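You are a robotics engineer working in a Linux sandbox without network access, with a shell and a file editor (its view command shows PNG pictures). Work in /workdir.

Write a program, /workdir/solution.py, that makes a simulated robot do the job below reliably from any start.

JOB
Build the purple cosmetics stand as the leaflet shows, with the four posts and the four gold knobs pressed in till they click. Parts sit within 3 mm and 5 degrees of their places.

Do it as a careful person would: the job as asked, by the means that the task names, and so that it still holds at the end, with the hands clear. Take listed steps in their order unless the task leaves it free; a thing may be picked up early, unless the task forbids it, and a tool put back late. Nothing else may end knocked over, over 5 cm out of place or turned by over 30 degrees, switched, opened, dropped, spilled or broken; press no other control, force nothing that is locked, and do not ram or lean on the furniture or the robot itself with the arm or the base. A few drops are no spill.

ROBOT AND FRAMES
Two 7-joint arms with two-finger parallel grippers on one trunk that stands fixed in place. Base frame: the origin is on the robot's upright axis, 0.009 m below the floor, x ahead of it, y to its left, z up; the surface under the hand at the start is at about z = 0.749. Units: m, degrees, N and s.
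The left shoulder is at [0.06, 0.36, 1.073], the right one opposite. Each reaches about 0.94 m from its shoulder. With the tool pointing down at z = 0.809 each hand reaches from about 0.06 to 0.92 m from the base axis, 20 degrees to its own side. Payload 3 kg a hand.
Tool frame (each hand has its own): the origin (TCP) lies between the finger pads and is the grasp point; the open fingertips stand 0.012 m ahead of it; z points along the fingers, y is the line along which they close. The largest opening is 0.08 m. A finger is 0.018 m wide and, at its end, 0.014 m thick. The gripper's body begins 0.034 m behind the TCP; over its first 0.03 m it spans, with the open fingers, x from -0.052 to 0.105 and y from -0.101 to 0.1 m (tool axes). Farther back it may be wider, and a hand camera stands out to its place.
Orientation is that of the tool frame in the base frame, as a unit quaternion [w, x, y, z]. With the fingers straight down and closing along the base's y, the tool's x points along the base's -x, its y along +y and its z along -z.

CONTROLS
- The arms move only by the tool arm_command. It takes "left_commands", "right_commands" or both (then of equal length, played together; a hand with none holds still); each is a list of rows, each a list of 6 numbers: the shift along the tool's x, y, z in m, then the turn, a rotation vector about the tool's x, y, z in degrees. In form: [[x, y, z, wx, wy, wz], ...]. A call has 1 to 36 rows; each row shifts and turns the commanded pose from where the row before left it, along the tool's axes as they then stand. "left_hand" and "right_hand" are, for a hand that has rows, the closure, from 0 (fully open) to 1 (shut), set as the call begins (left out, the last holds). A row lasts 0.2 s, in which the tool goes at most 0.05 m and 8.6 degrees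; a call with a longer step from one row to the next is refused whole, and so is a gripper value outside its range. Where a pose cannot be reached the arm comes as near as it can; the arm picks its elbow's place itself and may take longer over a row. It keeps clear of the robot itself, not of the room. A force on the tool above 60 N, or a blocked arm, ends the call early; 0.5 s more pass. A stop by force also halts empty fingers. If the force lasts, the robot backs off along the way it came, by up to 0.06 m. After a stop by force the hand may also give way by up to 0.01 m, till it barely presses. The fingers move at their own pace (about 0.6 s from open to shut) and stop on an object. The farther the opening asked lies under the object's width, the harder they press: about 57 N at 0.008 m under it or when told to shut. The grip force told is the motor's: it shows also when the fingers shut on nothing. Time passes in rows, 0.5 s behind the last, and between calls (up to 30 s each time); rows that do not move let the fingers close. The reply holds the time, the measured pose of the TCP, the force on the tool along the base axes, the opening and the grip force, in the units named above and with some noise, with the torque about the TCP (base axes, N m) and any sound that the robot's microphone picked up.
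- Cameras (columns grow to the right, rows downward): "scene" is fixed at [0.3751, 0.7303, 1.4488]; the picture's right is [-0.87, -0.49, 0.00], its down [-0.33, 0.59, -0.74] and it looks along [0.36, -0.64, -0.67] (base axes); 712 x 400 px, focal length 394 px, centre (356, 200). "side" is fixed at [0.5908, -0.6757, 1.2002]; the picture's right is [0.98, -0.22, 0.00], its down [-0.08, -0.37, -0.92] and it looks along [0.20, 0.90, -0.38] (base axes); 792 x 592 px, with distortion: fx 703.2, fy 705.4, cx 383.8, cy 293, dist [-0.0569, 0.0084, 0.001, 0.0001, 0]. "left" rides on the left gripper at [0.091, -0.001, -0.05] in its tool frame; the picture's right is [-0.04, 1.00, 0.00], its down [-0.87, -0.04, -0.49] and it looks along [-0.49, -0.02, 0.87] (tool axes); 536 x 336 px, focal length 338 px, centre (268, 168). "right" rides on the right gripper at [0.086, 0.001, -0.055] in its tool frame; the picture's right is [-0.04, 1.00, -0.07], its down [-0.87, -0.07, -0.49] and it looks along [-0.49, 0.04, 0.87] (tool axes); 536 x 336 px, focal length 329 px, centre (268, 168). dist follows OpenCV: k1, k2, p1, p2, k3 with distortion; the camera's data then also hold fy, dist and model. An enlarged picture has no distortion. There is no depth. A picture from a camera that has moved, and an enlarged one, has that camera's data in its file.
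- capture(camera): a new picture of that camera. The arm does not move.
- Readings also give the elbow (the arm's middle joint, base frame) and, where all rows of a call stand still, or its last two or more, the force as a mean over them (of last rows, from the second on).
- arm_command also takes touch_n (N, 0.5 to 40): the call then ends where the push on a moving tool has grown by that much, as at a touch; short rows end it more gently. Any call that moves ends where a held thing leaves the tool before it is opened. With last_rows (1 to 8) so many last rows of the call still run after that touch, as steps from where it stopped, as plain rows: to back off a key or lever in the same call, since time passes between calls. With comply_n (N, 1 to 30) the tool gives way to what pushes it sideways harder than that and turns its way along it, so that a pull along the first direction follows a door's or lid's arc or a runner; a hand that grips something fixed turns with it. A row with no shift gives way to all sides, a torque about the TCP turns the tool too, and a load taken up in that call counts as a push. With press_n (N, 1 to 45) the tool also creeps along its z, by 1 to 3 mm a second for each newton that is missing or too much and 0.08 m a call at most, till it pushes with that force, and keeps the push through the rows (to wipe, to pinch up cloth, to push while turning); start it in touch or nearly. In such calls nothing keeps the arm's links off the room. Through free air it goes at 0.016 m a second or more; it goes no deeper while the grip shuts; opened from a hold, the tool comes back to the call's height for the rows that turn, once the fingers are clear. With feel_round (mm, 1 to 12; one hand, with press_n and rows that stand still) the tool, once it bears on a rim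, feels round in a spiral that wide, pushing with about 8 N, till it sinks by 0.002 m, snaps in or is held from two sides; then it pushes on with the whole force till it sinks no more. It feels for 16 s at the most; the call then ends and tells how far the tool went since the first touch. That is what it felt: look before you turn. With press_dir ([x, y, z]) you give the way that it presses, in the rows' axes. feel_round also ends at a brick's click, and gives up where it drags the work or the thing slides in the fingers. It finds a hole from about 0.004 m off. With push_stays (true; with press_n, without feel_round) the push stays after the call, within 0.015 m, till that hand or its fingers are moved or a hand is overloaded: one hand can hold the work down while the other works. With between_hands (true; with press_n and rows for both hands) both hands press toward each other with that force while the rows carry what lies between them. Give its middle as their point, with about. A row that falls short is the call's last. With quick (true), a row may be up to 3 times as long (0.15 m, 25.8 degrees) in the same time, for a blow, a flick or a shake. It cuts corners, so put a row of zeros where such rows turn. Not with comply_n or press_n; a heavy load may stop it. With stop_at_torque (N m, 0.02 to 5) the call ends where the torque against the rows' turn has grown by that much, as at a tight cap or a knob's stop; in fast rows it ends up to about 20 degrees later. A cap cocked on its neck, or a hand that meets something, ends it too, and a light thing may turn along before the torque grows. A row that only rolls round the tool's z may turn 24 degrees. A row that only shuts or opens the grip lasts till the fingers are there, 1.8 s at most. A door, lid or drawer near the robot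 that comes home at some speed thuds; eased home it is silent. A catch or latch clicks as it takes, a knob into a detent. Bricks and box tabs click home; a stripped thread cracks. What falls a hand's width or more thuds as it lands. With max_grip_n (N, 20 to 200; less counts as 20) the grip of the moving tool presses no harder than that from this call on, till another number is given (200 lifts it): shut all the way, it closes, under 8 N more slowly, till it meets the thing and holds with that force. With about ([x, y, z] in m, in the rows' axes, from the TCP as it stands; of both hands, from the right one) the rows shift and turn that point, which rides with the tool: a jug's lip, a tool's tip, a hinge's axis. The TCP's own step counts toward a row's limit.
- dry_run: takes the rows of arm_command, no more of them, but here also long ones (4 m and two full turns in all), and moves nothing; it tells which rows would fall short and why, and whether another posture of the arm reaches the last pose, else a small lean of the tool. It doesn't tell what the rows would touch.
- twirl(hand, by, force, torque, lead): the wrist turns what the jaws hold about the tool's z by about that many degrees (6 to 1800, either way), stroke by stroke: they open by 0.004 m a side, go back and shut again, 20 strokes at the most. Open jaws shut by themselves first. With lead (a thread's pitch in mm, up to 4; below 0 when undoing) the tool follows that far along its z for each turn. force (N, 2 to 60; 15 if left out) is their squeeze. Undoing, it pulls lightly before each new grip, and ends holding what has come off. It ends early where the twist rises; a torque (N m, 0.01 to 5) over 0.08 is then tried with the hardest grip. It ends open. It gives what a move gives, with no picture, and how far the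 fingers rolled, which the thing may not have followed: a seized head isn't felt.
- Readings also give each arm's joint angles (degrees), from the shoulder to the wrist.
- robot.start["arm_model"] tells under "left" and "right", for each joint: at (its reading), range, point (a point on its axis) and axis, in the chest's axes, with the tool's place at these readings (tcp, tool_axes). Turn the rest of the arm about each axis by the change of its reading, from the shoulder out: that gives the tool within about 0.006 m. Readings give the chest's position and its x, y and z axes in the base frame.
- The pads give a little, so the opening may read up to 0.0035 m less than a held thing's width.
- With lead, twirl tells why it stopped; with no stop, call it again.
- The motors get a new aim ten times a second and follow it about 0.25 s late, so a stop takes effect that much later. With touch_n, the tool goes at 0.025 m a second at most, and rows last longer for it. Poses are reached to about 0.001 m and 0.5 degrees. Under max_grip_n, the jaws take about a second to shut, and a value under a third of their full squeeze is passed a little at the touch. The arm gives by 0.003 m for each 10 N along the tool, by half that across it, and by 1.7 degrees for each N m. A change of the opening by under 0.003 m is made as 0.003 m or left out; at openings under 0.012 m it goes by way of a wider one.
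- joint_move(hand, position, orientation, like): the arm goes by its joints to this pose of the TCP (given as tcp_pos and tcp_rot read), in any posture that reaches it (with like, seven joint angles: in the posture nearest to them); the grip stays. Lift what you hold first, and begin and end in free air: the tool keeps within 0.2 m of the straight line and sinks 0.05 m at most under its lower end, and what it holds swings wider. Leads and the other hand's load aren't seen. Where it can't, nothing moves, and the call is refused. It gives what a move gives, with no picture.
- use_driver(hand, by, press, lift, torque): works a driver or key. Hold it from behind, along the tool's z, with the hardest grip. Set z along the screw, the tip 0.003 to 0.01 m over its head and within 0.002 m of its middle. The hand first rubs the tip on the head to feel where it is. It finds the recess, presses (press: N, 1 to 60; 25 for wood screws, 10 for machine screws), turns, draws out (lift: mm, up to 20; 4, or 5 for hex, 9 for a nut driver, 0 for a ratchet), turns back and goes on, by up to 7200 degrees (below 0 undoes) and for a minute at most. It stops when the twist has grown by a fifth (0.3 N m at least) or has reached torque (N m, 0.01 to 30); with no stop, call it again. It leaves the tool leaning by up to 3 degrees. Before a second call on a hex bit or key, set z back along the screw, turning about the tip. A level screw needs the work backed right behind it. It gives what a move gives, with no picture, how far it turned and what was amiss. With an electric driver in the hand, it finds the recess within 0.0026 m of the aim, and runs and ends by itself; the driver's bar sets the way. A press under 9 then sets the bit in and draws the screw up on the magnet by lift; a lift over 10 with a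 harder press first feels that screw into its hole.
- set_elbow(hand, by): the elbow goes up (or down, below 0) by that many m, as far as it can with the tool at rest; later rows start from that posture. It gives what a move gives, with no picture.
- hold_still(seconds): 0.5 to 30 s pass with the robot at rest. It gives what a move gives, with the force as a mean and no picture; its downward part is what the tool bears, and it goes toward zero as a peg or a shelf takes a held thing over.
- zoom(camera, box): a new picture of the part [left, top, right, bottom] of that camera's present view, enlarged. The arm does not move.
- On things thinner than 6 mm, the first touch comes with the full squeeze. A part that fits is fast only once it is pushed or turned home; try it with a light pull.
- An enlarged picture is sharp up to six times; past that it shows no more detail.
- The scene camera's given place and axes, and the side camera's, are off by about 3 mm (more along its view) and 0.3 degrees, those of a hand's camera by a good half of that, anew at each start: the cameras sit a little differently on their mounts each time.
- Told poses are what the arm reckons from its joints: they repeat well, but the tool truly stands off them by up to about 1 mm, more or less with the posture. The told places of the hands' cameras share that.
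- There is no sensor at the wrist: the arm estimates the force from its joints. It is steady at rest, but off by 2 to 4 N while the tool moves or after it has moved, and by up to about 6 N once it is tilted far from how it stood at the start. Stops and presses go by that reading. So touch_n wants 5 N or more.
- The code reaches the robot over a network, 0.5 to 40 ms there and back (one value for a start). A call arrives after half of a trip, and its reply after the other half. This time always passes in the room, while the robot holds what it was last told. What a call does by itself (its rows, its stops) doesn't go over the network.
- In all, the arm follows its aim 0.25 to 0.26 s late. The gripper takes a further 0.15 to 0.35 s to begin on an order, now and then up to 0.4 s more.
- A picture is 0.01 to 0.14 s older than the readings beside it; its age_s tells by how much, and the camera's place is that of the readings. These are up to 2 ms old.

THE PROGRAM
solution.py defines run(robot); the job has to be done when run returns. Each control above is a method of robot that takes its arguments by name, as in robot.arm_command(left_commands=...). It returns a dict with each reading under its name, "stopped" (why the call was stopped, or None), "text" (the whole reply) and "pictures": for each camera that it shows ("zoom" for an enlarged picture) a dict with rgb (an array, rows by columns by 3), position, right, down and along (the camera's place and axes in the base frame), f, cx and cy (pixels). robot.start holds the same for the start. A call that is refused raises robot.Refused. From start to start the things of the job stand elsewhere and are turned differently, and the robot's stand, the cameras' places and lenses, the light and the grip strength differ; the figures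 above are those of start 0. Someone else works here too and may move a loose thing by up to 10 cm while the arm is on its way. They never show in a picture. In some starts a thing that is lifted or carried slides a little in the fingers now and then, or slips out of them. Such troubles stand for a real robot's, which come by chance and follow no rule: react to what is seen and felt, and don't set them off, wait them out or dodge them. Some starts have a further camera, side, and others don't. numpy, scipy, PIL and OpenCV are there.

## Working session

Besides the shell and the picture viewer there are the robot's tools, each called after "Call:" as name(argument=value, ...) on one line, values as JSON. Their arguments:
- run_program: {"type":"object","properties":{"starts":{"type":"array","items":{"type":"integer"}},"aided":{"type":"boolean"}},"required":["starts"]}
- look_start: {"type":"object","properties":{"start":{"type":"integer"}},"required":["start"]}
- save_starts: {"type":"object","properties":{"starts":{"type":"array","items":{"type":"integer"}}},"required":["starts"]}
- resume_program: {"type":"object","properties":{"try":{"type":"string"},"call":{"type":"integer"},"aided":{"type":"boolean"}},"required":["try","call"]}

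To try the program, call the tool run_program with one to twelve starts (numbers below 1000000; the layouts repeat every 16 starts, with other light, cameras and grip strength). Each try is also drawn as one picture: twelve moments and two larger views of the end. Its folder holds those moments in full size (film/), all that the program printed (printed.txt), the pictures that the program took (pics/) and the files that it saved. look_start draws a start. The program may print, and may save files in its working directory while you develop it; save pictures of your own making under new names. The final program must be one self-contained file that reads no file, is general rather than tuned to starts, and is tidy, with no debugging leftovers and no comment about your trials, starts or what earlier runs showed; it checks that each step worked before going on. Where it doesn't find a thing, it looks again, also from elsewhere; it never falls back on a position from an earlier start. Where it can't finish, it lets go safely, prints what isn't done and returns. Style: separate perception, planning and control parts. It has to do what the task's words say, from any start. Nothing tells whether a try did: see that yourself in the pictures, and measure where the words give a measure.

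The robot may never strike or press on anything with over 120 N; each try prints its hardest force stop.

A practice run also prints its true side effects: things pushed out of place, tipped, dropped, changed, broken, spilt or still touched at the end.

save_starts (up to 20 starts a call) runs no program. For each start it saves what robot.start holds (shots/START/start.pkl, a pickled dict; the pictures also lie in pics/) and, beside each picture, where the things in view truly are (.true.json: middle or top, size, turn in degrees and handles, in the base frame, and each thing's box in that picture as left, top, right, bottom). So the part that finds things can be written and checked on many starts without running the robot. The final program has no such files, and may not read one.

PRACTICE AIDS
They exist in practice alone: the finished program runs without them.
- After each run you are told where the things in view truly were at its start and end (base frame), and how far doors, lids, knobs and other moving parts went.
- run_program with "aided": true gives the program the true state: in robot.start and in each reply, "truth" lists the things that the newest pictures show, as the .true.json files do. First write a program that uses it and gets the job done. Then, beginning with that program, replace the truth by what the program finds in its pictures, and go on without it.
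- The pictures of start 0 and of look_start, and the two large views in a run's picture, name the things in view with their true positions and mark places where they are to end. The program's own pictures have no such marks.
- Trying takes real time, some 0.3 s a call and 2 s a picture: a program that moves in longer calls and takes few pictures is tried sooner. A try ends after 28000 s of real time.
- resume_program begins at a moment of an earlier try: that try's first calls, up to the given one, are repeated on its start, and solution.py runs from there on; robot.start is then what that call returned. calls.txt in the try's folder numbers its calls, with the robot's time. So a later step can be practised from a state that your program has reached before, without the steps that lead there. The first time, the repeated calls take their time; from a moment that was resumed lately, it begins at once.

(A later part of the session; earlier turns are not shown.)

View /workdir/runs/057_start11204/film.png

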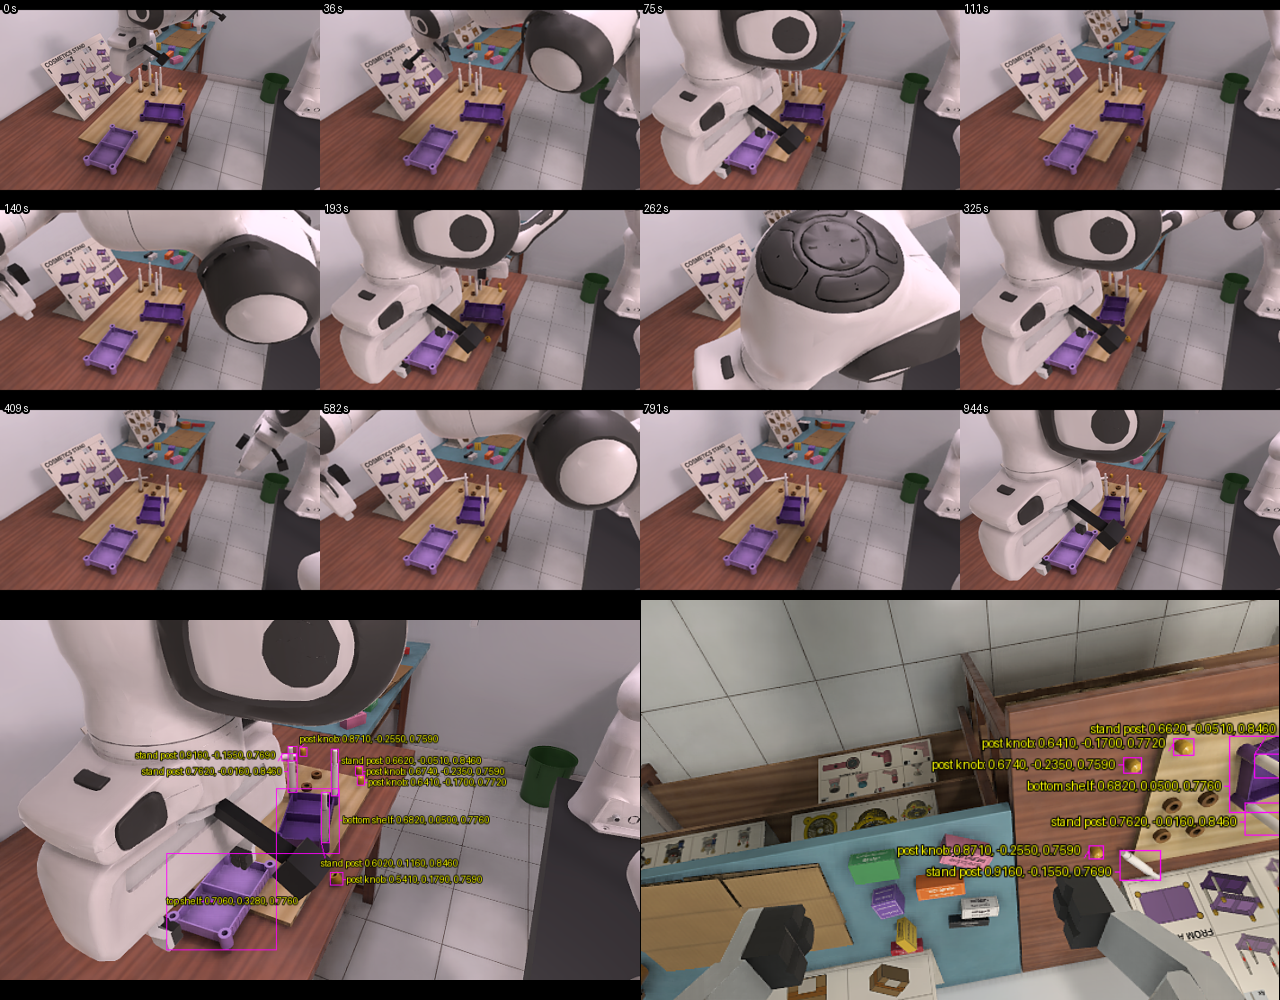

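```bash
cd /workdir && cp solution.py bak/solution_final_057.py && cat dev/mk.sh && cat src/e_plan.py
```

```text
#!/bin/bash
cd /workdir; (cat src/*.py; if [ -n "$1" ]; then echo "DROPS = $1"; fi; cat dev/rec.py) > solution.py; python dev/lint.py && cd /tmp && python /workdir/solution.py && wc -l /workdir/src/*.py | tail -1; date


# ======================================================================================================
# Planning: viewpoints, grasps and places
# ======================================================================================================

def thinned(points, count):
    return points[np.random.default_rng(0).permutation(len(points))[:count]]


def widened(points):
    return (thinned(points, 300)[:, None] + grid(*[[-0.014, 0.014]] * 3)).reshape(-1, 3)


def viewpoints(arm, aims, distances, subjects, earlier, terrain, other_arm):
    """Tool poses, best first, from which the camera sees most of the subjects, and not as the earlier views did.

    subjects: pairs of points and of the bodies that may hide them.
    """
    poses = [arm.pose]
    for azimuth, slope in product(np.arange(0, 360, 20) * DEG, np.array([34, 48, 62]) * DEG):
        camera = turn(Z, azimuth) @ turn(Y, slope - np.pi / 2) @ DOWN @ turn(Z, np.pi / 2)
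        past_fingers = turn(X, -7 * DEG) @ inverse(arm.mount)
        poses += [shift(aim) @ camera @ shift(-distance * Z) @ past_fingers for aim in aims for distance in distances]
    poses = np.array(poses)
    travel = np.abs(arm.kinematics.way(poses) - arm.kinematics.way(arm.pose)) @ np.repeat([0.15, 0.02], [3, 4])
    cost = 0.2 * arm.kinematics.strain(poses, spare=15 * DEG) + travel + 0.05
    cost[gap_between(arm.kinematics.envelope(poses), other_arm) < 2 * ARM_MARGIN] = np.inf
    cost[lift_needed(arm.kinematics, shift(-0.01 * Z) @ poses, arm.opening, arm.load, terrain) > 0] = np.inf
    cost[0], options = 0, []
    seen_before = [[(unit(view.eye - points), view.shows(points, hiding)) for view in earlier]
                   for points, hiding in subjects]
    for k in np.flatnonzero(np.isfinite(cost)):
        sight, gains = arm.sight(poses[k]), []
        for (points, hiding), before in zip(subjects, seen_before):
            worth = sight.shows(points, hiding) * ramp(norm(points - sight.eye), 2.2 * max(distances), min(distances))
            for ray, shown in before:
                worth = worth * np.where(shown, 0.1 + 0.7 * ramp(norm(unit(sight.eye - points) - ray), 0, 0.9), 1)
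            gains.append(worth.mean())
        options.append((cost[k] - np.mean(np.log(np.add(gains, 0.005))), k))
    return [poses[k] for _, k in sorted(options)]


def hides_seat(arm):
    """Whether the hand's camera looks so steeply down on a held post or knob that it can't see what is under it."""
    return arm.load.shape.round and unit(arm.load.moved(arm.pose).centre - arm.sight(arm.pose).eye)[2] < -0.94


@dataclass
class Hold:
    """A way to hold a part: the tool's pose in the part's frame, up to a turn about the part's axis."""
    pose: np.ndarray
    width: float
    opening: float
    cost: float


def side_holds(scale, width, first, last, heights, cost):
    """(Pose, width, cost) of the grips that have enough of a round stretch of a part (given in mm) in the pads."""
    axis = np.arange(first + 0.25, last, 0.5)[:, None] * Z * MM * scale
    half_width, _, _, back, tip = np.array(FINGER[0]) * MM
    for height, pitch, off in product(heights, range(-165, 181, 15), (0, 3, 6, 8.5)):
        pose = shift(np.array([off * np.sign(pitch), 0, height]) * MM) @ turn(Y, pitch * DEG) @ DOWN
        x, _, z = apply(inverse(pose), axis).T
        length = 0.5 * np.sum((np.abs(x) < half_width) & (z > back) & (z < tip))
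        if length > 6 and (pitch or not off):
            slant = 0.3 * min(abs(pitch) / 45, 1.2) ** 2
            yield pose, width * MM * scale, cost + slant + 0.06 * off + 0.1 * max(0, 11 - length)


def end_holds(scale):
    """(Pose, width, cost) of the grips on the two ends of a knob."""
    for side, (x, z) in product((1, -1), [(0, 4), (3, 6), (-3, 6), (6, 9), (-6, 9)]):
        pose = shift(KNOB.middle * scale) @ turn(X, side * np.pi / 2) @ shift(np.array([x, 0, -z]) * MM)
        yield pose, 2 * KNOB.middle[2] * scale, 1.1 + (x / 8) ** 2


def wall_holds(scale):
    """(Pose, width, cost) of the grips on a shelf's divider and its walls; the nearer its middle, the better."""
    places = [(0, 0, 90), (0, 28, 90), (0, -28, 90), *product((24, -24), (56, -56), [0]), (94, 0, 90), (-94, 0, 90)]
    for (x, y, yaw), pitch in product(places, span(45, 7.5)):
        place = np.array([x * scale, y * scale, 23]) * MM
        pose = shift(place) @ turn(Z, yaw * DEG) @ turn(Y, pitch * DEG) @ DOWN
        yield pose, 0.004 * scale, abs(pitch) / 200 + np.hypot(x, y) / 50


@lru_cache(maxsize=None)
def holds(shape, scale):
    """All holds, plainest first."""
    if shape is POST:
        grips = [*side_holds(scale, 11, 106, 146, [106 * scale + 18.5, 106 * scale + 21], 0),
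                 *side_holds(scale, 18, 16, 106, [66 * scale], 0.6),
                 *side_holds(scale, 18, 16, 106, np.array([24, 45, 83, 98]) * scale, 1.2)]
    elif shape is KNOB:
        grips = [*side_holds(scale, 22, 0, 16, [16, 18, 13, 10, 7, 3], 0), *end_holds(scale)]
    else:
        grips = wall_holds(scale)
    result = [Hold(pose, width, width + 2 * gap * MM, cost + 0.1 * (8 - gap))
              for (pose, width, cost), gap in product(grips, (8, 3.5))]
    return sorted((hold for hold in result if hand(hold.pose, hold.opening).distance(shape.skin * scale).min() > MM),
                  key=lambda hold: hold.cost)


def same_poses(shape, poses):
    """The poses with all the turns about the shape's axis that leave it alike."""
    turns = turn(Z, np.arange(0, 360, 7.5 if shape.round else 180) * DEG)
    return (np.reshape(poses, (-1, 1, 4, 4)) @ turns).reshape(-1, 4, 4)


def pose_costs(kinematics, poses, opening, terrain, load=None):
    """For each tool pose, how steep, cramped and far it is; inf where the arm can't be there and rise from there."""
    def cramped(body, margin, penalty):
        return lambda some: np.where(terrain.headroom(apply(some, body.skin), margin * MM) < 1.5 * MM, penalty, 0)

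    def awkward(some):
        twist = kinematics.way(some)[:, 6] - kinematics.easy_yaw(origin(some))
        failures = sum(ramp(pose_gap(some, pose), 0.07, 0.02) for pose in kinematics.shunned)
        return kinematics.strain(some) + 0.04 * twist ** 2 + np.interp(failures, [0, 1, 2.2], [0, 0.5, 3], right=np.inf)

    def hemmed_in(some):
        low = np.interp(limb_room(kinematics, some, terrain), [0, 0.03], [1, 0], left=np.inf)
        return low + 0.2 * rising_strain(kinematics, some, opening, load, terrain)

    def crossed(some):
        return np.where(gap_between(kinematics.envelope(some), kinematics.other_parked) < 2 * ARM_MARGIN, np.inf, 0)

    tips, whole = fingers(AT_TOOL, opening), hand(AT_TOOL, opening)
    cost = np.where(lean_of(poses) < 63 * DEG, 0.3 * (lean_of(poses) / (45 * DEG)) ** 2, np.inf)
    for judge in (cramped(tips, 2, np.inf), cramped(whole, 2, np.inf), awkward, hemmed_in, crossed,
                  cramped(whole, 4, 1.0), cramped(whole, 8, 0.4), cramped(whole, 14, 0.15)):
        able = np.isfinite(cost)
        if able.any():
            cost[able] += judge(poses[able])
    return cost


def as_held(part, hold):
    return replace(part, pose=inverse(hold.pose))


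def placings(arm, load, hold, goals, terrain):
    """For each goal, the least cost of having the load (a body in the tool frame) there, and the tool's pose then."""
    poses = same_poses(load.shape, [goal.pose for goal in goals]) @ inverse(load.pose)
    costs = pose_costs(arm.kinematics, poses, hold.opening, terrain, load)
    able, shut = np.flatnonzero(np.isfinite(costs)), fingers(AT_TOOL, hold.width)
    costs[able[terrain.headroom(apply(poses[able], shut.skin), 2 * MM) < -2 * MM]] = np.inf
    costs = costs.reshape(len(goals), -1)
    best = poses.reshape(len(goals), -1, 4, 4)[range(len(goals)), costs.argmin(1)]
    return costs.min(1) + [goal.cost for goal in goals], best


def best_placing(arm, load, hold, goals, terrain):
    """(Cost, tool pose, goal) for the best of the goals."""
    costs, poses = placings(arm, load, hold, goals, terrain)
    return costs.min(), poses[costs.argmin()], goals[costs.argmin()]


@dataclass
class Goal:
    """A pose for a part: on a seat of the stand, or else set down."""
    pose: np.ndarray
    cost: float = 0.0
    seat: int = None


@dataclass
class Transfer:
    """How a part is to be taken so that it can get to its goal."""
    cost: float
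    arm: object
    part: Body
    hold: Hold
    grasp: np.ndarray
    goal: Goal


def plan_transfer(arms, scene, part, goals, limit=np.inf):
    """The best transfer of the part to one of the goals that costs less than the limit, or None."""
    terrain, best = terrain_of(scene, part), None
    for hold, arm in product(holds(part.shape, part.scale) if goals else (), arms):
        if hold.cost < limit and norm(part.centre - arm.kinematics.shoulder) < 1.02:
            cost, grasp, _ = best_placing(arm, as_held(part, hold), hold, [Goal(part.pose)], terrain)
            if hold.cost + cost < limit:
                more, _, goal = best_placing(arm, as_held(part, hold), hold, goals, terrain)
                if hold.cost + cost + more < limit:
                    best = Transfer(hold.cost + cost + more, arm, part, hold, grasp, goal)
                    limit = best.cost - 0.1
    return best


def seat_goals(scene):
    return [Goal(scene.seat(n).pose, seat=n) for n in scene.due() if n not in scene.seated]


def distances_from(cells):
    return ndimage.distance_transform_edt(~cells) * Terrain.CELL


def crowding(terrain, floor, radius=0.0):
    """A map of how hemmed in a part on this floor is: by anything close to it, and by tall things farther off."""
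    low, tall = [distances_from(terrain.height > floor + height) - radius for height in (0.004, 0.07)]
    return ramp(low, 0.05, 0) + 2 * ramp(tall, 0.12, 0)


def overreach(arms):
    """Per arm, a map of how far places are out of its easy reach."""
    return np.array([np.maximum(norm((Terrain.places() - arm.kinematics.shoulder)[..., :2]) - 0.72, 0) for arm in arms])


def free_places(arms, scene, part, terrain):
    """Some roomy places on the board or at its ends for the part, as near to it and to the arms as may be."""
    board, places, far = scene.board, Terrain.places(), overreach(arms)
    floor, radius = ground(board, places), norm(part.shape.skin[:, :2]).max() * part.scale
    beyond = np.any(np.abs(board.local(places)[..., :2]) > BOARD.boxes[0, :2, 1] + (0.18 * part.shape.round, 0), -1)
    inside = distances_from(beyond | (np.abs(inset(board, places)) < Terrain.CELL))
    cost = crowding(terrain, floor, radius) + ramp(inside - radius, 0.04, 0) + 5 * far.min(0) + 2 * far.max(0)
    cost += 2 * norm((places - part.centre)[..., :2])
    cost[np.minimum(inside, distances_from(terrain.height > floor + 2 * MM)) < 0.6 * radius + 0.01] = np.inf
    chosen = []
    while len(chosen) < 12 and np.isfinite(cost.min()):
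        cell = np.unravel_index(cost.argmin(), cost.shape)
        chosen.append((cost[cell], places[cell] + floor[cell] * Z))
        cost[norm(places - places[cell]) < 0.07] = np.inf
    return chosen


RESTING_TILTS = {POST: (0, 90), KNOB: (0, 90), BOTTOM: (0,), TOP: (0,)}


def resting_goals(arms, scene, part, keep_free=()):
    """Free poses for the part to rest in: best upright, else lying."""
    terrain, goals = terrain_of(scene, part).with_bodies(keep_free), []
    for (cost, place), tilt in product(free_places(arms, scene, part, terrain), RESTING_TILTS[part.shape]):
        for yaw in [0] if part.shape.round and not tilt else range(0, 360, 30):
            lying = replace(part, pose=turn(Z, yaw * DEG) @ turn(Y, tilt * DEG))
            lowest = lying.at(part.shape.surface(1.3 * MM))[:, 2].min()
            lying = lying.moved(shift(place - lying.centre * (1, 1, 0) - lowest * Z))
            if terrain.headroom(lying.skin, 0.008) > -MM:
                goals.append(Goal(lying.pose, cost + tilt / 90))
    return goals


def plan_relay(arms, scene, part, goals):
    """A transfer that sets the part down where it can go on to the goals from, or at least lies more upright."""
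    if not plan_transfer(arms, scene, part, [Goal(part.pose)]):
        return None
    terrain, stops = terrain_of(scene, part), resting_goals(arms, scene, part)
    onward = [8 if replace(part, pose=stop.pose).tilt < part.tilt - 15 * DEG else np.inf for stop in stops]
    for hold, arm in product([hold for hold in holds(part.shape, part.scale) if stops and hold.cost < 1.3], arms):
        load = as_held(part, hold)
        cost = hold.cost + best_placing(arm, load, hold, goals, terrain)[0]
        if cost < 3:
            onward = np.minimum(onward, cost + placings(arm, load, hold, stops, terrain)[0])
    stops = [Goal(stop.pose, stop.cost + more) for stop, more in zip(stops, onward) if np.isfinite(more)]
    return plan_transfer(arms, scene, part, stops)


@dataclass
class Drag:
    """A level move of the hand that slides a thing along: gripped, pushed, or with the fingertips on its top."""
    cost: float
    arm: object
    opening: float
    start: np.ndarray
    move: np.ndarray
    part: Body = None       # the thing, unless it is the stand


FORK, SHUT = 0.012, 0.0     # the openings with which the fingertips push, and bear on a top
DRAG_SHARES = np.linspace(0.1, 1, 10)[:, None]


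def free_moves(points, lengths, board, terrain):
    """The level moves of these lengths in which a thing with these points meets nothing and keeps to the ground."""
    ways = heading(bearing(board.pose[:3, 0]) + np.arange(0, 360, 15) * DEG)
    moves = np.concatenate([length * ways for length in lengths])
    rooms = np.array([terrain.headroom(points + (DRAG_SHARES * move)[:, None], 0) for move in moves])
    return moves[np.all((rooms > -0.003) & (rooms < 0.006), 1)]


def helpful_moves(moves, hardship):
    """(Cost, move) for the moves that lessen the hardship, which is a function of the move."""
    gains = hardship(0 * Z) - np.array([hardship(move) + 2 * norm(move) for move in moves])
    return [(-5 * gain, move) for gain, move in zip(gains, moves) if gain > 0.03]


def cheapest_drags(options, shares, terrain, count):
    """The best few of one hand's drags, with the cost of its being at these shares of the way added."""
    if not options:
        return []
    poses = np.concatenate([shift(shares * drag.move) @ drag.start for drag in options])
    costs = pose_costs(options[0].arm.kinematics, poses, options[0].opening, terrain).reshape(len(options), -1).max(1)
    options = [replace(drag, cost=drag.cost + cost / 4) for drag, cost in zip(options, costs) if np.isfinite(cost)]
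    return sorted(options, key=lambda drag: drag.cost)[:count]


def drags(arms, poses, opening, costs, moves, before, after):
    """Each arm's best drag by one of the moves from one of the tool poses. before, after: the terrains."""
    for arm in arms if moves else ():
        first = costs + pose_costs(arm.kinematics, poses, opening, before)
        options = [Drag(cost + first[k] / 2, arm, opening, poses[k], move)
                   for k in np.argsort(first)[:30] if np.isfinite(first[k]) for cost, move in moves]
        yield from cheapest_drags(cheapest_drags(options, DRAG_SHARES[-1:], after, 20), DRAG_SHARES, after, 1)


def pinches(part):
    """(Tool poses, opening, costs) with a knob, however it lies, or the thick of a lying post between the pads."""
    if part.shape is KNOB:
        yaws, sideways, lengthways = range(0, 360, 10), span(6, 3), [0]
    else:
        yaws, sideways, lengthways = bearing(part.axis) / DEG + np.array([0, 180]), [0], range(-50, 26, 15)
    yaw, pitch, x, z, along = grid(yaws, span(60, 7.5), sideways, [3, 6, 9], lengthways).T
    centred = shift(part.centre + np.outer(along * MM, part.axis)) @ turn(Z, yaw * DEG) @ turn(Y, pitch * DEG) @ DOWN
    return centred @ shift(np.column_stack([x, 0 * x, -z]) * MM), 0.035 * part.scale, (x / 8) ** 2 + (z / 10) ** 2


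def fingertip_poses(part, off_middle):
    """Tool poses with the tip of the shut fingers on the part's top, and their costs."""
    points = part.at(part.shape.surface(1.3 * MM))
    top = points[points[:, 2] > points[:, 2].max() - 0.4 * MM].mean(0)
    half_width, _, _, _, tip = FINGER[0]
    yaw, pitch, x, y = grid(range(0, 360, 15), span(45, 7.5), span(4 * off_middle, 4), span(7 * off_middle, 7)).T
    bearing_spots = np.column_stack([np.where(pitch, -half_width * np.sign(pitch), x), y, 0 * y + tip]) * MM
    poses = shift(top) @ turn(Z, yaw * DEG) @ turn(Y, pitch * DEG) @ DOWN @ shift(-bearing_spots)
    return poses, lean_of(poses) + np.hypot(x, y) / 15


def rubs(arms, scene, knob, moves, terrain):
    """Drags with the fingertips on top of a knob. A lying one is best rolled; slid, it may take its shelf along."""
    poses, costs = fingertip_poses(knob, off_middle=True)
    sliding = [abs(knob.axis @ unit(move)) for _, move in moves]
    moves = [(cost + 3 * share, move) for share, (cost, move) in zip(sliding, moves)
             if share < 0.2 or (norm(move) < 0.03 and inset(scene.board, scene.bottom.skin + move).min() > -0.03)]
    return drags(arms, poses, SHUT, costs + 1.5 + 3 * np.sin(knob.tilt), moves, terrain, terrain)


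def pushes(arms, part, points, moves, terrain):
    """Drags with the fingertips behind these points of a part, as low as they can go."""
    yaw, pitch = grid(range(0, 360, 90), span(45, 7.5)).T * DEG
    for cost, move in moves:
        poses, way = turn(Z, bearing(move) + yaw) @ turn(Y, pitch) @ DOWN, unit(move)
        tips = apply(poses, fingers(AT_TOOL, FORK).skin)
        lowest = tips[..., 2].min(1)
        ends = np.where((tips[..., 2] < lowest[:, None] + 0.015)[..., None], tips, np.nan)
        places = points.mean(0) - np.nanmean(ends, 1)
        places += np.outer(np.min(points @ way) - np.nanmax(ends @ way, 1) - places @ way - 0.003, way)
        swept = tips + places[:, None] + np.vstack([0 * Z, DRAG_SHARES * move])[:, None, None]
        places[:, 2] += 0.0025 - terrain.headroom(swept, 2 * MM).min(0)
        costs = np.interp(points[:, 2].max() - lowest - places[:, 2], [0.003, 0.012], [3, 1.5], left=np.inf)
        costs[part.distance(tips + places[:, None]).min(1) < MM] = np.inf
        yield from drags(arms, shift(places) @ poses, FORK, costs, [(cost, move + 0.003 * way)], terrain, terrain)


def obstruction(arms, part, stand, around):
    """A function of the stand's move: how much it would then keep the arms from the part. stand, around: terrains."""
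    poses, opening, costs = pinches(part)
    crowded, reaches = crowding(stand, part.skin[:, 2].min()), []
    for arm in arms:
        cost = costs + pose_costs(arm.kinematics, poses, opening, around)
        for k in thinned(np.flatnonzero(cost < cost.min() + 2), 60):
            forearm = limb_underside(arm.kinematics, poses[k, None])[0] - 0.02 * Z
            reaches.append((cost[k], np.vstack([thinned(hand(poses[k], opening).skin, 1500), forearm])))

    def hardship(move):
        ease = sum(np.exp(-cost) for cost, points in reaches if stand.headroom(points - move, 0.014) > 0)
        return 0.4 * crowded[Terrain.cells(part.skin - move)].mean() - 0.15 * np.log(ease + 0.001)

    return hardship


def stand_drags(arms, scene, part):
    """Drags of the stand, by its upper shelf, out of the way to a part that lies beside it; it may brush that part."""
    bottom, roofed = scene.bottom, TOP_SEAT in scene.seated
    stand = Terrain(0).with_bodies([bottom, *map(scene.seat, scene.seated)])
    around = terrain_of(scene, part, bottom, *scene.seated)
    core = part.centre + np.outer(span(part.shape.middle[2] - 0.008, 0.005), part.axis)
    moves = [move for move in free_moves(bottom.skin, np.arange(0.02, 0.21, 0.02), scene.board, around)
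             if inset(scene.board, bottom.skin + move).min() > -0.004
             and bottom.distance(core - (DRAG_SHARES * move)[:, None]).min() > 0.004]
    moves = helpful_moves(moves, obstruction(arms, part, stand, around))
    poses, widths, costs = map(np.array, zip(*wall_holds(bottom.scale)))
    poses = np.concatenate(same_poses(TOP, (scene.seat(TOP_SEAT) if roofed else bottom).pose)[:, None] @ poses)
    before, after = terrain_of(scene, TOP_SEAT if roofed else bottom), around.with_bodies([part])
    return drags(arms, poses, widths[0] + 0.016, np.tile(costs, 2) + 1, moves, before, after)


def part_drags(arms, scene, part):
    """Drags after which a knob, or an end of a post, lies nearer or more in the open."""
    terrain, skin = terrain_of(scene, part), part.at(part.shape.surface(5 * MM))
    hardship = crowding(terrain, skin[:, 2].min()) + 900 * overreach(arms).min(0) ** 3
    along = (skin - part.centre) @ part.axis
    for points in [skin] if part.shape is KNOB else [skin[along > 0.045], skin[along < -0.045]]:
        core = points - 0.2 * (points - points.mean(0)) * (1, 1, 0)
        finger_places = points.mean(0) + 0.02 * spokes(0.02, 0.005)
        moves = helpful_moves(free_moves(core, (0.02, 0.04, 0.07), scene.board, terrain),
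                              lambda move: hardship[Terrain.cells(finger_places + move)].mean())
        yield from pushes(arms, part, points, moves, terrain)
        if part.shape is KNOB:
            yield from drags(arms, *pinches(part), moves, terrain, terrain)
            yield from rubs(arms, scene, part, moves, terrain)


def plan_drag(arms, scene, part):
    """The best drag, of the part or of the stand, that makes the part easier to take; or None."""
    options = [replace(drag, part=part) for drag in part_drags(arms, scene, part)]
    if part.skin[:, 2].max() < top_of(scene.board) + 0.031:
        options += stand_drags(arms, scene, part)
    return min(options, key=lambda drag: drag.cost, default=None)


def building_sites(arms, scene):
    """Poses for the bottom shelf, best first: wholly on the board, clear of the loose parts, in reach, and near."""
    bottom, board = scene.bottom, scene.board
    moves = grid(span(0.2, 0.01), span(0.2, 0.01), span(np.pi / 2, 10 * DEG))
    feet = (origin(bottom.pose) + moves) * (1, 1, 0) + top_of(board) * Z
    poses = shift(feet) @ turn(Z, bearing(bottom.pose[:3, 0]) + moves[:, 2])
    sockets = apply(poses, np.column_stack([CORNERS, np.zeros(4)]) * MM * bottom.scale)
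    stays = ~moves.any(1) & (bottom.tilt < 1.5 * DEG)
    fits = inset(board, sockets).min(1) > np.where(stays, 0.01, 0.018)
    moves, poses, sockets, stays = moves[fits], poses[fits], sockets[fits], stays[fits]
    cost = np.where(stays, 0, 1.5 + 2 * norm(moves[:, :2]) + 0.15 * np.abs(moves[:, 2]))
    cost += ramp(board.local(sockets)[..., 1].max(1), 0.11, 0.15)
    half_size = BOTTOM.skin.max(0)[:2] * bottom.scale
    for body in scene.bodies(bottom, scene.leaflet):
        outside = np.abs(apply(inverse(poses), thinned(body.skin, 300))[..., :2]) - half_size
        gap = norm(np.maximum(outside, 0)).min(1)
        if body.shape is KNOB:
            cost += 0.5 * ramp(gap, 0.06, 0.035)
        else:
            cost[~stays & (gap < (0.025 if body.shape is POST else 0.01))] = np.inf
            cost += 0.2 * ramp(gap, 0.05, 0.01)
        if body.shape is not RINGS:
            ends = origin(poses)[:, None] if body.shape is TOP else sockets
            far = [[ramp(norm((points - arm.kinematics.shoulder)[..., :2]), 0.74, 1.0) ** 2
                    for points in (ends, body.centre)] for arm in arms]
            cost += 3 * np.min([there.mean(1) + here for there, here in far], 0)
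    return [Goal(poses[k], cost[k]) for k in np.argsort(cost)[:400] if np.isfinite(cost[k])]


def plan_clearing(arms, scene, site):
    """A transfer that takes away a knob which lies on the site or would be hard to take beside the stand, or None."""
    knobs = [body for body in scene.loose if body.shape is KNOB]
    built = replace(scene, bottom=replace(scene.bottom, pose=site), seated=set(range(TOP_SEAT + 1)), loose=knobs)
    seats = [Goal(built.seat(n).pose) for n in KNOB_SEATS]
    for knob in knobs:
        gap = built.bottom.distance(knob.centre)
        if gap < 0.02 or (gap < 0.06 and not plan_transfer(arms, built, knob, seats, limit=3)):
            goals = [goal for goal in resting_goals(arms, scene, knob, built.bodies(*knobs))
                     if built.bottom.distance(replace(knob, pose=goal.pose).centre) > 0.07]
            transfer = plan_transfer(arms, scene, knob, goals)
            if transfer:
                return transfer
    return None


def plan_press(arms, scene, seat):
    """(Arm, tool pose) with the shut fingers' tip on top of the seat's part, or None."""
    poses, plain = fingertip_poses(scene.seat(seat), off_middle=False)
    costs = plain + [pose_costs(arm.kinematics, poses, SHUT, terrain_of(scene, seat)) for arm in arms]
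    which, k = np.unravel_index(costs.argmin(), costs.shape)
    return (arms[which], poses[k]) if np.isfinite(costs.min()) else None
```

```bash
cd /workdir && cat src/g_task.py
```

```text
# ======================================================================================================
# Task: getting about and looking
# ======================================================================================================

CLOSE, WIDE = (0.3, 0.4, 0.52), (0.48, 0.6)       # distances to look from
SEEN = 0.4                                        # the least quality of a fit that counts


class Bench:
    """The two arms over the table, and what they have seen of it."""

    def __init__(self, robot):
        self.link = Link(robot)
        self.arms = [Arm(self.link, side) for side in ("left", "right")]
        self.scene = None
        self.in_doubt = True        # whether things may be elsewhere than the scene has them
        self.confirmed = []         # the loose parts that were seen closely, and not touched since

    def other(self, arm):
        return self.arms[arm is self.arms[0]]

    def nearest(self, body):
        return min(self.arms, key=lambda arm: norm(arm.kinematics.shoulder - body.centre))

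    def terrain(self, arm):
        """What the arm has to stay over.

        Till the table is found it keeps about as high as it began; in doubt, over all parts if it can get that high.
        """
        if not self.scene:
            return Terrain(min(origin(either.kinematics.tool)[2] for either in self.arms) - 0.044)
        known = terrain_of(self.scene)
        if self.in_doubt:
            wary = Terrain(np.maximum(known.height, top_of(self.scene.board) + TALLEST))
            if np.isfinite(rising_strain(arm.kinematics, arm.pose[None], arm.opening, arm.load, wary)[0]):
                return wary
        return known

    def travel(self, arm, goal, make_way=True):
        """Brings the tool as close over the goal as is safe to travel. Returns whether there was a way."""
        self.unwind(arm)
        ways = route(arm, goal, self.terrain(arm), self.other(arm).envelope)
        if ways is None:
            return make_way and self.park(self.other(arm)) and self.travel(arm, goal, make_way=False)
        stopped = arm.follow([arm.kinematics.way(arm.pose), ways[0]], ways)
        self.other(arm).check_load(stopped)
        if stopped:
            raise Setback(f"the {arm.side} arm was {stopped}")
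        self.unwind(arm)
        arm.settle(tool_pose(ways[-1]), within=0.012)
        return True

    def unwind(self, arm):
        """The shoulder's joints wind up against each other over many moves; where there is room, this undoes it."""
        kinematics, joints = arm.kinematics, np.radians(arm.reading("joint angles"))
        wanted = kinematics.solve(arm.pose[None])[0][0]
        if np.abs(joints - wanted)[:3].max() > 35 * DEG:
            sway = kinematics.forward(np.linspace(joints, wanted, 12))[0]
            if (lift_needed(kinematics, sway, arm.opening, arm.load, self.terrain(arm)).max() < 0.01
                    and gap_between(kinematics.envelope(sway), self.other(arm).envelope).min() > ARM_MARGIN):
                with suppress(Setback):
                    arm.take_posture(wanted)

    def reach(self, arm, goal):
        if not self.travel(arm, goal):
            raise Setback(f"there is no clear way for the {arm.side} arm")

    def rise(self, arm):
        lift, = lift_needed(arm.kinematics, arm.pose[None], arm.opening, arm.load, self.terrain(arm), 0.008)
        if lift > 0:
            arm.glide(shift(lift * Z) @ arm.pose, pace=0.012)

    def park(self, arm):
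        parking = arm.kinematics.parking
        return arm.off(parking) < 0.02 or self.travel(arm, parking, make_way=False)

    def picture(self, arm, focus=None):
        other = self.other(arm)
        view = arm.picture(focus)
        return replace(view, screens=view.screens + [hand(other.pose, other.opening)])

    def look(self, arm, aims, distances, subjects, earlier, focus=None):
        """A view of the subjects (see viewpoints) from the best place that the arm can get to."""
        other = self.other(arm)
        subjects = [(points, [hand(other.pose, other.opening), *hiding]) for points, hiding in subjects]
        for pose in viewpoints(arm, aims, distances, subjects, earlier, self.terrain(arm), other.envelope)[:6]:
            if arm.off(pose) < MM or self.travel(arm, pose, make_way=False):
                break
        return self.picture(arm, focus)

    def close_views(self, arms, subjects, views=()):
        """The views given, and an enlarged one of the subjects by each of the arms."""
        points, views = np.concatenate([points for points, _ in subjects]), list(views)
        middle = (points.min(0) + points.max(0)) / 2
        for arm in arms:
            views.append(self.look(arm, [middle], CLOSE, subjects, views, widened(points)))
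        return views

    def crossed_views(self, arm, subjects):
        """A view of the subjects by this arm from where it is, and as many more as it takes to tell depth."""
        views, other = [self.picture(arm, widened(np.concatenate([points for points, _ in subjects])))], self.other(arm)
        for viewer in (other, other if arm.load else arm, other):
            view = self.close_views([viewer], subjects, views)[-1]
            if all(norm(view.eye - earlier.eye) > 0.02 for earlier in views):
                views.append(view)
            if all(seen_in_depth(points, views, hiding) for points, hiding in subjects):
                break
        return views

    def wide_views(self, earlier):
        """One more view of the table by each arm, of what the earlier ones show least."""
        if self.scene:
            middle, hiding = self.scene.board.pose @ shift(0.02 * Z), self.scene.bodies()
        else:
            middle, hiding = shift([0.74, 0, TABLE_HEIGHTS.mean()]) @ turn(Z, -np.pi / 2), []
        area = apply(middle, grid(span(0.48, 0.04), span(0.21, 0.03), [0]))
        aims = apply(middle, grid(span(0.24, 0.12), [0], [0]))
        views = list(earlier)
        for arm in sorted(self.arms, key=lambda arm: origin(arm.pose)[2]):
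            if not arm.load and arm.opening < FULL_OPENING - 0.005:
                arm.open_to(FULL_OPENING)
            view = self.look(arm, aims, WIDE, [(area, hiding)], views)
            views.append(replace(view, screens=view.screens + [a.load.moved(a.pose) for a in self.arms if a.load]))
        return views

    def views_into(self, shelf):
        """Close views of a shelf's floor, which its walls hide from afar."""
        floor = shelf.at(grid(span(0.08, 0.016), span(0.042, 0.014), [0.008]))
        return self.close_views([*self.arms, self.nearest(shelf)], [(floor, self.scene.bodies())])

    def get_bearings(self):
        """Finds the shelves and the board, and on them the kit's size and how the cameras sit and tint."""
        views, shelves = self.wide_views([]), []
        while len(shelves) < 2:
            if len(views) >= 8:
                raise Setback("the two shelves are not to be seen")
            views = self.wide_views(views)
            shelves = find_shelves(views, [shelf_level(views)], 1.0, 2)
        bottom, top = name_shelves(shelves, views)
        for arm in self.arms:
            own = [view for view in views if view.source == arm.side]
            arm.cast = colour_cast(own, bottom.at(grid(span(0.15, 0.01), span(0.11, 0.01), [0])), shelves)
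            for view in own:
                view.cast = arm.cast
        board = find_board(views, origin(bottom.pose)[2], bottom.scale, shelves)
        leaflet = board and find_leaflet(views, board, shelves)
        if not leaflet:
            raise Setback("the board with the leaflet behind it is not to be seen")
        self.scene = Scene(board, leaflet, bottom, [top])
        for arm in self.arms:
            self.park(self.other(arm))
            views += self.close_views([arm] * 4, [(thinned(bottom.skin, 60), [])])
        fit = refine(bottom, views, freedom(scale=0.02), 0.008, [top], mount_doubt=MOUNT_DOUBT)
        board = find_board(fit.views[:-8], origin(fit.body.pose)[2], fit.body.scale, shelves)
        if not board or fit.quality < SEEN:
            self.scene = None
            raise Setback("the close views of the bottom shelf do not agree")
        for arm in self.arms:
            errors = fit.camera_errors[[view.source == arm.side for view in views]]
            arm.mount_error = arm.mount_error @ small_motion(errors.mean(0))
        self.scene = Scene(board, leaflet, levelled(fit.body, board), [top])

    def survey(self):
        """Finds all the parts anew; while some are missing it looks again from other places."""
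        if not self.scene:
            self.get_bearings()
        held = [arm.load.shape for arm in self.arms if arm.load]
        views, dismissed, scene = self.wide_views([]), [], None
        while len(views) < 10 and (not scene or any(scene.lacks(shape, held) > 0 for shape in (POST, TOP, KNOB))):
            views = self.wide_views(views)
            scene = find_stand(views, self.scene, held)
            if scene:
                self.scene = scene
                if TOP_SEAT in scene.seated and len(views) > 4:
                    self.find_loose_parts(self.views_into(scene.seat(TOP_SEAT)), held, dismissed)
                self.find_loose_parts(views, held, dismissed)
        if not scene:
            raise Setback("the bottom shelf is not to be seen")
        self.in_doubt, self.confirmed = False, [part for part in self.confirmed if part in scene.loose]

    def find_loose_parts(self, views, held, dismissed):
        """Adds the posts and knobs to the scene. Only standing posts are plain from afar."""
        scene = self.scene
        for shape, find in ((POST, standing_posts), (POST, fallen_posts), (KNOB, likely_knobs)):
            wanted = scene.lacks(shape, held)
            guesses = find(views, scene)[:wanted + 2] if wanted > 0 else []
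            for guess in sorted(guesses, key=lambda guess: not same_part(guess, self.confirmed)):
                if scene.lacks(shape, held) > 0 and not same_part(guess, dismissed + scene.loose):
                    part = guess if find is standing_posts else same_part(guess, self.confirmed) or self.inspect(guess)
                    (scene.loose if part else dismissed).append(part or guess)

    def inspect(self, guess):
        """A post or knob as close views show it, or None if there is none."""
        others, views = self.scene.bodies(), []
        nearest = self.nearest(guess)
        for arms in ([nearest, nearest], [self.other(nearest), nearest]):
            views = self.close_views(arms, [(thinned(guess.skin, 60), others)], views)
            fit = fit_closely(guess, views, self.scene.board, others)
            if not SEEN - 0.1 < fit.quality < SEEN + 0.22 and seen_in_depth(guess.skin, views, others):
                break
        if fit.quality < SEEN or not apart_from([fit], others) or not has_colour(fit.body, views, others, 0.25):
            return None
        self.confirmed.append(squared(fit.body, self.scene.board))
        return self.confirmed[-1]

    def look_again(self, arm, part):
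        """A loose part as this arm sees it from where it is, or from elsewhere if it is hidden from there."""
        others, views = self.scene.bodies(part), [self.picture(arm, widened(part.skin))]
        if views[0].shows(part.skin, others).mean() < 0.4:
            views = self.close_views([self.other(arm), arm], [(thinned(part.skin, 60), others)])
        fit = track(part, views, others, freedom(height=1e-6, tilt=1e-6, yaw=4 * DEG))
        if fit.quality < SEEN or norm(fit.body.centre - part.centre) > 0.008:
            raise Setback(f"the {part.shape.name} is not where it was")
        return fit.body

    def view_seat(self, arm, seat, part):
        """Looks at a part at or over a seat, and fits the stand anew unless the hand hides it.

        Returns the views, set right by the stand, the seat's part as it is to end in them, and the bodies around.
        """
        scene = self.scene
        base = scene.seat(TOP_SEAT) if seat > TOP_SEAT else scene.bottom
        around = scene.bodies(TOP_SEAT if seat > TOP_SEAT else base, seat)
        rims = base.skin[norm((base.skin - origin(scene.seat(seat).pose))[:, :2]) < (0.02 if part.shape.round else 1)]
        subjects = (thinned(part.skin, 60), [base, *around]), (thinned(rims, 60), [part, *around])
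        views = self.crossed_views(arm, subjects)
        if sum(len(outline(base, view, [part, *around]).local) for view in views) < 100:
            return views, scene.seat(seat), [base, *around]
        fit = track(base, views, [part, *around], freedom(height=0.5 * MM, tilt=1e-6, yaw=3 * DEG))
        if fit.quality < SEEN:
            raise Setback("the stand is not where it was")
        motion = fit.body.pose @ inverse(base.pose)
        seen = fit.views, scene.seat(seat).moved(motion), [fit.body, *around]
        scene.bottom = levelled(scene.bottom.moved(motion), scene.board)
        return seen


# ======================================================================================================
# Task: the leaflet's steps
# ======================================================================================================

PRESS_N = 50
ENTRY = {POST: 0.016, TOP: 0.042, KNOB: 0.01}       # how far over its place a part begins to go on
HOVER = 0.013                                       # how far over that it is lined up
PROUD = 0.75 * MM                                   # a knob that stands higher than this may not be fast
CLICKS = len(SEATS) - 1                             # all but the top shelf click
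PATIENCE = 40                                       # steps to get one more part home; a failed one counts thrice


class Builder(Bench):
    """Takes the leaflet's steps one by one; after a setback it looks at everything anew and goes on from there."""

    def __init__(self, robot):
        super().__init__(robot)
        self.transfer = None        # that of the part in hand
        self.aim = None             # the arm and the tool pose that the present step works with
        self.site = None            # where the bottom shelf is to go
        self.site_ready = False
        self.clicked = set()
        self.silent_presses = Counter()

    def approach(self, arm, part, pose):
        """Takes a last look at a part from close by. Returns the tool pose, set right for where the part is."""
        if not self.travel(arm, pose @ shift(-(0.06 if part.shape.round else 0.15) * Z)):
            self.reach(arm, pose)
        return motion_between(part, self.look_again(arm, part).pose) @ pose

    def descend(self, arm, pose):
        self.reach(arm, pose)
        if arm.lower(pose) > 0.003:
            raise Setback(f"the {arm.side} hand met something on its way down")

    def fetch(self, transfer):
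        arm, part, scene = transfer.arm, transfer.part, self.scene
        self.confirmed = [body for body in self.confirmed if body is not part]
        self.aim = arm, transfer.grasp
        arm.open_to(transfer.hold.opening)
        self.descend(arm, self.approach(arm, part, transfer.grasp))
        arm.grip()
        if not -0.004 < arm.opening - transfer.hold.width < 0.0025 or arm.opening < 1.5 * MM:
            arm.open_to(transfer.hold.opening)
            raise Setback(f"the {arm.side} hand did not get hold of the {part.shape.name}")
        arm.load, self.transfer = part.moved(inverse(transfer.grasp)), transfer
        if part is scene.bottom:
            scene.bottom = None
        else:
            scene.loose.remove(part)
        self.rise(arm)

    def release(self, arm):
        arm.open_to(self.transfer.hold.opening)
        self.rise(arm)

    def deliver(self, arm):
        """Brings the held part to its goal; if that can't be done as it is held now, to a place to rest."""
        planned = self.transfer.goal
        goal = self.carry(arm, [planned] if planned.seat is None else seat_goals(self.scene))
        pose = self.line_up(arm, goal) if goal else None
        if pose is None:
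            self.shun_aim()
            self.put_aside(arm)
        elif goal.seat is None:
            self.set_down(arm, pose)
        else:
            self.insert(arm, pose, goal.seat)

    def carry(self, arm, goals):
        """Brings the held part over the best of the goals. Returns that one, or None if it can get to none."""
        if not goals:
            return None
        cost, pose, goal = best_placing(arm, arm.load, self.transfer.hold, goals, terrain_of(self.scene))
        self.aim = arm, pose
        return goal if np.isfinite(cost) and self.travel(arm, pose) else None

    def put_aside(self, arm):
        """Sets the held part down at a free place, or just over it if the fingers stand out under it.

        If it can't be seen how the part is held, this goes by touch alone.
        """
        goals = resting_goals([arm], self.scene, arm.load.moved(arm.pose))
        goal = self.carry(arm, goals) or self.carry(arm, [Goal(shift(0.008 * Z) @ low.pose, low.cost) for low in goals])
        if not goal:
            raise Setback(f"there is nowhere to put the {arm.load.shape.name}")
        pose = self.line_up(arm, goal)
        if pose is None:
            self.set_down(arm, motion_between(arm.load.moved(arm.pose), goal.pose) @ arm.pose, leeway=0.05)
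        else:
            self.set_down(arm, pose)

    def sight_load(self, arm, goal):
        """Sees how the part lies in the fingers and where its goal is.

        Returns the tool's pose with the part there, or None if the part can't be made out.
        """
        part = arm.load.moved(arm.pose)
        if goal.seat is None:
            target, around = goal, self.scene.bodies()
            views = self.crossed_views(arm, [(thinned(part.skin, 60), around)])
        else:
            views, target, around = self.view_seat(arm, goal.seat, part)
        fit = fit_in_hand(part, arm.pose, views, around, POSTURE_DOUBT * (1.5 if goal.seat is None else 0.25))
        if fit.quality < SEEN:
            return None
        arm.load = part.moved(inverse(arm.pose) @ motion_between(part, fit.body.pose))
        return motion_between(fit.body, target.pose) @ arm.pose

    def line_up(self, arm, goal):
        """Steers the held part by sight to just over its goal.

        Returns the tool's pose with the part there, or None if it has slid so that it takes a new plan.
        """
        height = HOVER + (0 if goal.seat is None else ENTRY[arm.load.shape])
        for _ in range(5):
            over = arm.pose
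            stepped_back = goal.seat is not None and hides_seat(arm) and self.travel(arm, over @ shift(-0.035 * Z))
            pose = self.sight_load(arm, goal)
            if pose is None:
                return None
            if stepped_back:
                self.descend(arm, over)
            hover = shift(height * Z) @ pose
            if arm.off(hover) < 0.006:
                return pose
            if arm.off(shift(arm.height_over(pose) * Z) @ pose) > 0.01:
                if np.isinf(pose_costs(arm.kinematics, pose[None], arm.opening, self.terrain(arm), arm.load)[0]):
                    return None
                self.reach(arm, pose)
            if arm.lower(hover) > 0.004:
                raise Setback(f"something is in the way of the {arm.load.shape.name}")
        raise Setback(f"the {arm.load.shape.name} does not stay over its place")

    def set_down(self, arm, pose, leeway=0.006):
        if arm.lower(shift(-0.001 * Z) @ pose) > leeway:
            raise Setback(f"something is in the way of the {arm.load.shape.name}")
        part = arm.load.moved(pose)
        if part.shape is BOTTOM:
            self.scene.bottom = part
        else:
            self.scene.loose.append(part)
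        self.release(arm)
        self.in_doubt = True

    def insert(self, arm, home, seat):
        """Puts the held part, which is lined up over its seat, on it and presses it home."""
        shape = arm.load.shape
        unloaded, clicks = arm.force(), self.link.clicks
        on_rim = 0.7 * ENTRY[shape]
        if all(arm.lower(home) > on_rim for _ in range(2)):
            arm.feel_for_hole()
            astray = norm(origin(arm.pose - home)[:2]) > 0.003
            if (astray or arm.height_over(home) > on_rim) and self.link.clicks == clicks:
                raise Setback(f"the {shape.name} does not go onto its seat")
        if shape is TOP:
            arm.press(unloaded, 25 if arm.height_over(home) > 0.002 else 4, origin(home)[2] - 0.006)
        elif self.link.clicks == clicks:
            arm.press(unloaded, PRESS_N if lean_of(home) < 20 * DEG else 12, origin(home)[2] - 0.002)
        self.scene.seated.add(seat)
        if self.link.clicks > clicks:
            self.clicked.add(seat)
        self.release(arm)
        self.check_seat(arm, seat)

    def check_seat(self, arm, seat):
        views, expected, around = self.view_seat(arm, seat, self.scene.seat(seat))
        fit = refine(expected, views, freedom(tilt=2 * DEG, yaw=2 * DEG), 0.004, around)
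        if fit.quality < SEEN or norm(fit.body.centre - expected.centre) > 0.0025:
            raise Setback(f"the {expected.shape.name} does not look seated")
        if seat in KNOB_SEATS and (fit.body.centre - expected.centre)[2] > PROUD:
            self.clicked.discard(seat)

    def press_home(self, seat):
        """Presses a part that is on its seat, but has not clicked, with the fingertips."""
        plan = plan_press(self.arms, self.scene, seat)
        if not plan:
            raise Setback(f"no hand reaches the {SEATS[seat][0].name} on its seat")
        arm, pose = self.aim = plan
        arm.open_to(SHUT)
        self.reach(arm, shift(0.03 * Z) @ pose)
        unloaded, clicks = arm.force(), self.link.clicks
        arm.lower(pose)
        if self.link.clicks == clicks:
            arm.press(unloaded, PRESS_N + 5 * self.silent_presses[seat], origin(pose)[2] - 0.005)
        if self.link.clicks > clicks:
            self.clicked.add(seat)
        elif abs(arm.height_over(pose)) < 0.0035:
            self.silent_presses[seat] += 1
        self.rise(arm)
        self.check_seat(arm, seat)

    def prepare_site(self):
        """Step 1: the bottom shelf lies flat on the board, in reach, with room to take the knobs around it."""
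        scene, transfer = self.scene, None
        if self.site is None or norm(origin(self.site - scene.bottom.pose)) > 0.008:
            sites = building_sites(self.arms, scene)
            if sites and not np.allclose(sites[0].pose, scene.bottom.pose, atol=1e-3):
                transfer = plan_transfer(self.arms, scene, scene.bottom, sites[:12] + sites[12::20])
            self.site = transfer.goal.pose if transfer else scene.bottom.pose
        transfer = plan_clearing(self.arms, scene, self.site) or transfer
        if transfer:
            self.fetch(transfer)
        else:
            self.site_ready = True

    def fetch_next(self):
        """Takes a loose part of the present step: fallen ones first, while there is a choice of seats."""
        scene, goals = self.scene, seat_goals(self.scene)
        shape = SEATS[goals[0].seat][0]
        parts = sorted((body for body in scene.loose if body.shape is shape),
                       key=lambda body: norm(self.nearest(body).kinematics.shoulder - body.centre))
        if not parts:
            raise Setback(f"a {shape.name} is not to be found")
        for plan, part in sorted(product((plan_transfer, plan_relay), parts), key=lambda way: way[1].tilt < 30 * DEG):
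            transfer = plan(self.arms, scene, part, goals)
            if transfer:
                return self.fetch(transfer)
        for part in parts if shape.round else ():
            drag = plan_drag(self.arms, scene, part)
            if drag:
                return self.drag(drag)
        raise Setback(f"no hand can take a {shape.name} as it lies")

    def drag(self, drag):
        """Slides a thing along, so that a part which can't be taken comes free."""
        arm, self.confirmed = drag.arm, []
        self.aim = arm, drag.start
        arm.open_to(drag.opening)
        start = self.approach(arm, drag.part, drag.start) if drag.part else drag.start
        self.park(self.other(arm))
        self.descend(arm, start)
        if drag.opening == SHUT:
            arm.lower(shift(-0.01 * Z) @ start)
            arm.glide(shift(-0.7 * MM * Z) @ arm.pose)
        elif drag.opening > FORK:
            arm.grip()
        arm.glide(shift(drag.move) @ arm.pose, pace=0.003, touch_n=TOUCH_N)
        if drag.opening == FORK:
            arm.glide(shift(-0.005 * unit(drag.move)) @ arm.pose)
        elif drag.opening > FORK:
            arm.open_to(drag.opening)
        self.in_doubt = True

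    def step(self):
        """Does the next thing that is needed."""
        holder = next((arm for arm in self.arms if arm.load), None)
        if self.in_doubt:
            for arm in self.arms:
                self.rise(arm)
            self.survey()
        elif holder:
            self.deliver(holder)
        elif not self.site_ready:
            self.prepare_site()
        elif self.scene.seated - self.scene.home:
            self.press_home(min(self.scene.seated - self.scene.home))
        else:
            self.fetch_next()
        self.take_stock()

    def take_stock(self):
        """A part is home once it has clicked, or has twice borne the full force without going any deeper.

        If clicks are missing in the end, each knob is pressed once more, and with it its post.
        """
        scene, presses = self.scene, self.silent_presses
        self.clicked &= scene.seated
        scene.home = {seat for seat in scene.seated if seat in self.clicked or seat == TOP_SEAT or presses[seat] >= 2}
        if len(scene.home) == len(SEATS) and self.link.clicks < CLICKS:
            scene.home -= {seat for seat in KNOB_SEATS if not presses[seat]}

    def undone(self):
        return [shape.name for n, (shape, _) in enumerate(SEATS) if not self.scene or n not in self.scene.home]

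    def let_go(self, arm):
        """As a last resort, lowers what the hand still holds till it touches, and opens."""
        if arm.load:
            arm.lower(shift((origin(self.scene.board.pose) - origin(arm.pose)) * Z) @ arm.pose)
            self.release(arm)

    def withdraw(self):
        """Parks both arms; one may have to wait for the other."""
        for action, arm in product((self.rise, self.park, self.park), self.arms):
            self.attempt(action, arm)

    def stand_clear(self):
        """Leaves the hands empty and away from the work."""
        for arm in self.arms:
            if arm.load:
                self.attempt(self.put_aside, arm)
                self.attempt(self.let_go, arm)
        self.withdraw()

    def shun_aim(self):
        if self.aim:
            arm, pose = self.aim
            arm.kinematics.shunned.append(pose)

    def attempt(self, action, *arguments):
        """Returns whether the action went as planned. Pictures that leave nothing to compute with are a setback too."""
        self.aim = None
        try:
            action(*arguments)
        except (Setback, ValueError) as setback:
            print(f"Setback: {setback}.")
            self.in_doubt = True
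            self.shun_aim()
            return False
        return True

    def report(self):
        missing = ", ".join(f"{count} x {name}" for name, count in Counter(self.undone()).items())
        if missing:
            return f"Not done; still to be put on and pressed home: {missing}."
        if self.link.clicks < CLICKS:
            return f"All parts are on and were pressed hard, but only {self.link.clicks} of {CLICKS} clicked."
        return "The stand is built."

    def build(self):
        steps = Counter()
        try:
            while (left := len(self.undone())) and steps[left] < (PATIENCE if self.scene else PATIENCE / 4):
                was_in_doubt = self.in_doubt
                worked = self.attempt(self.step)
                steps[left] += 1 if worked else 3
                if was_in_doubt and not worked:
                    self.withdraw()
        finally:
            self.stand_clear()
            print(self.report())


def run(robot):
    Builder(robot).build()
```

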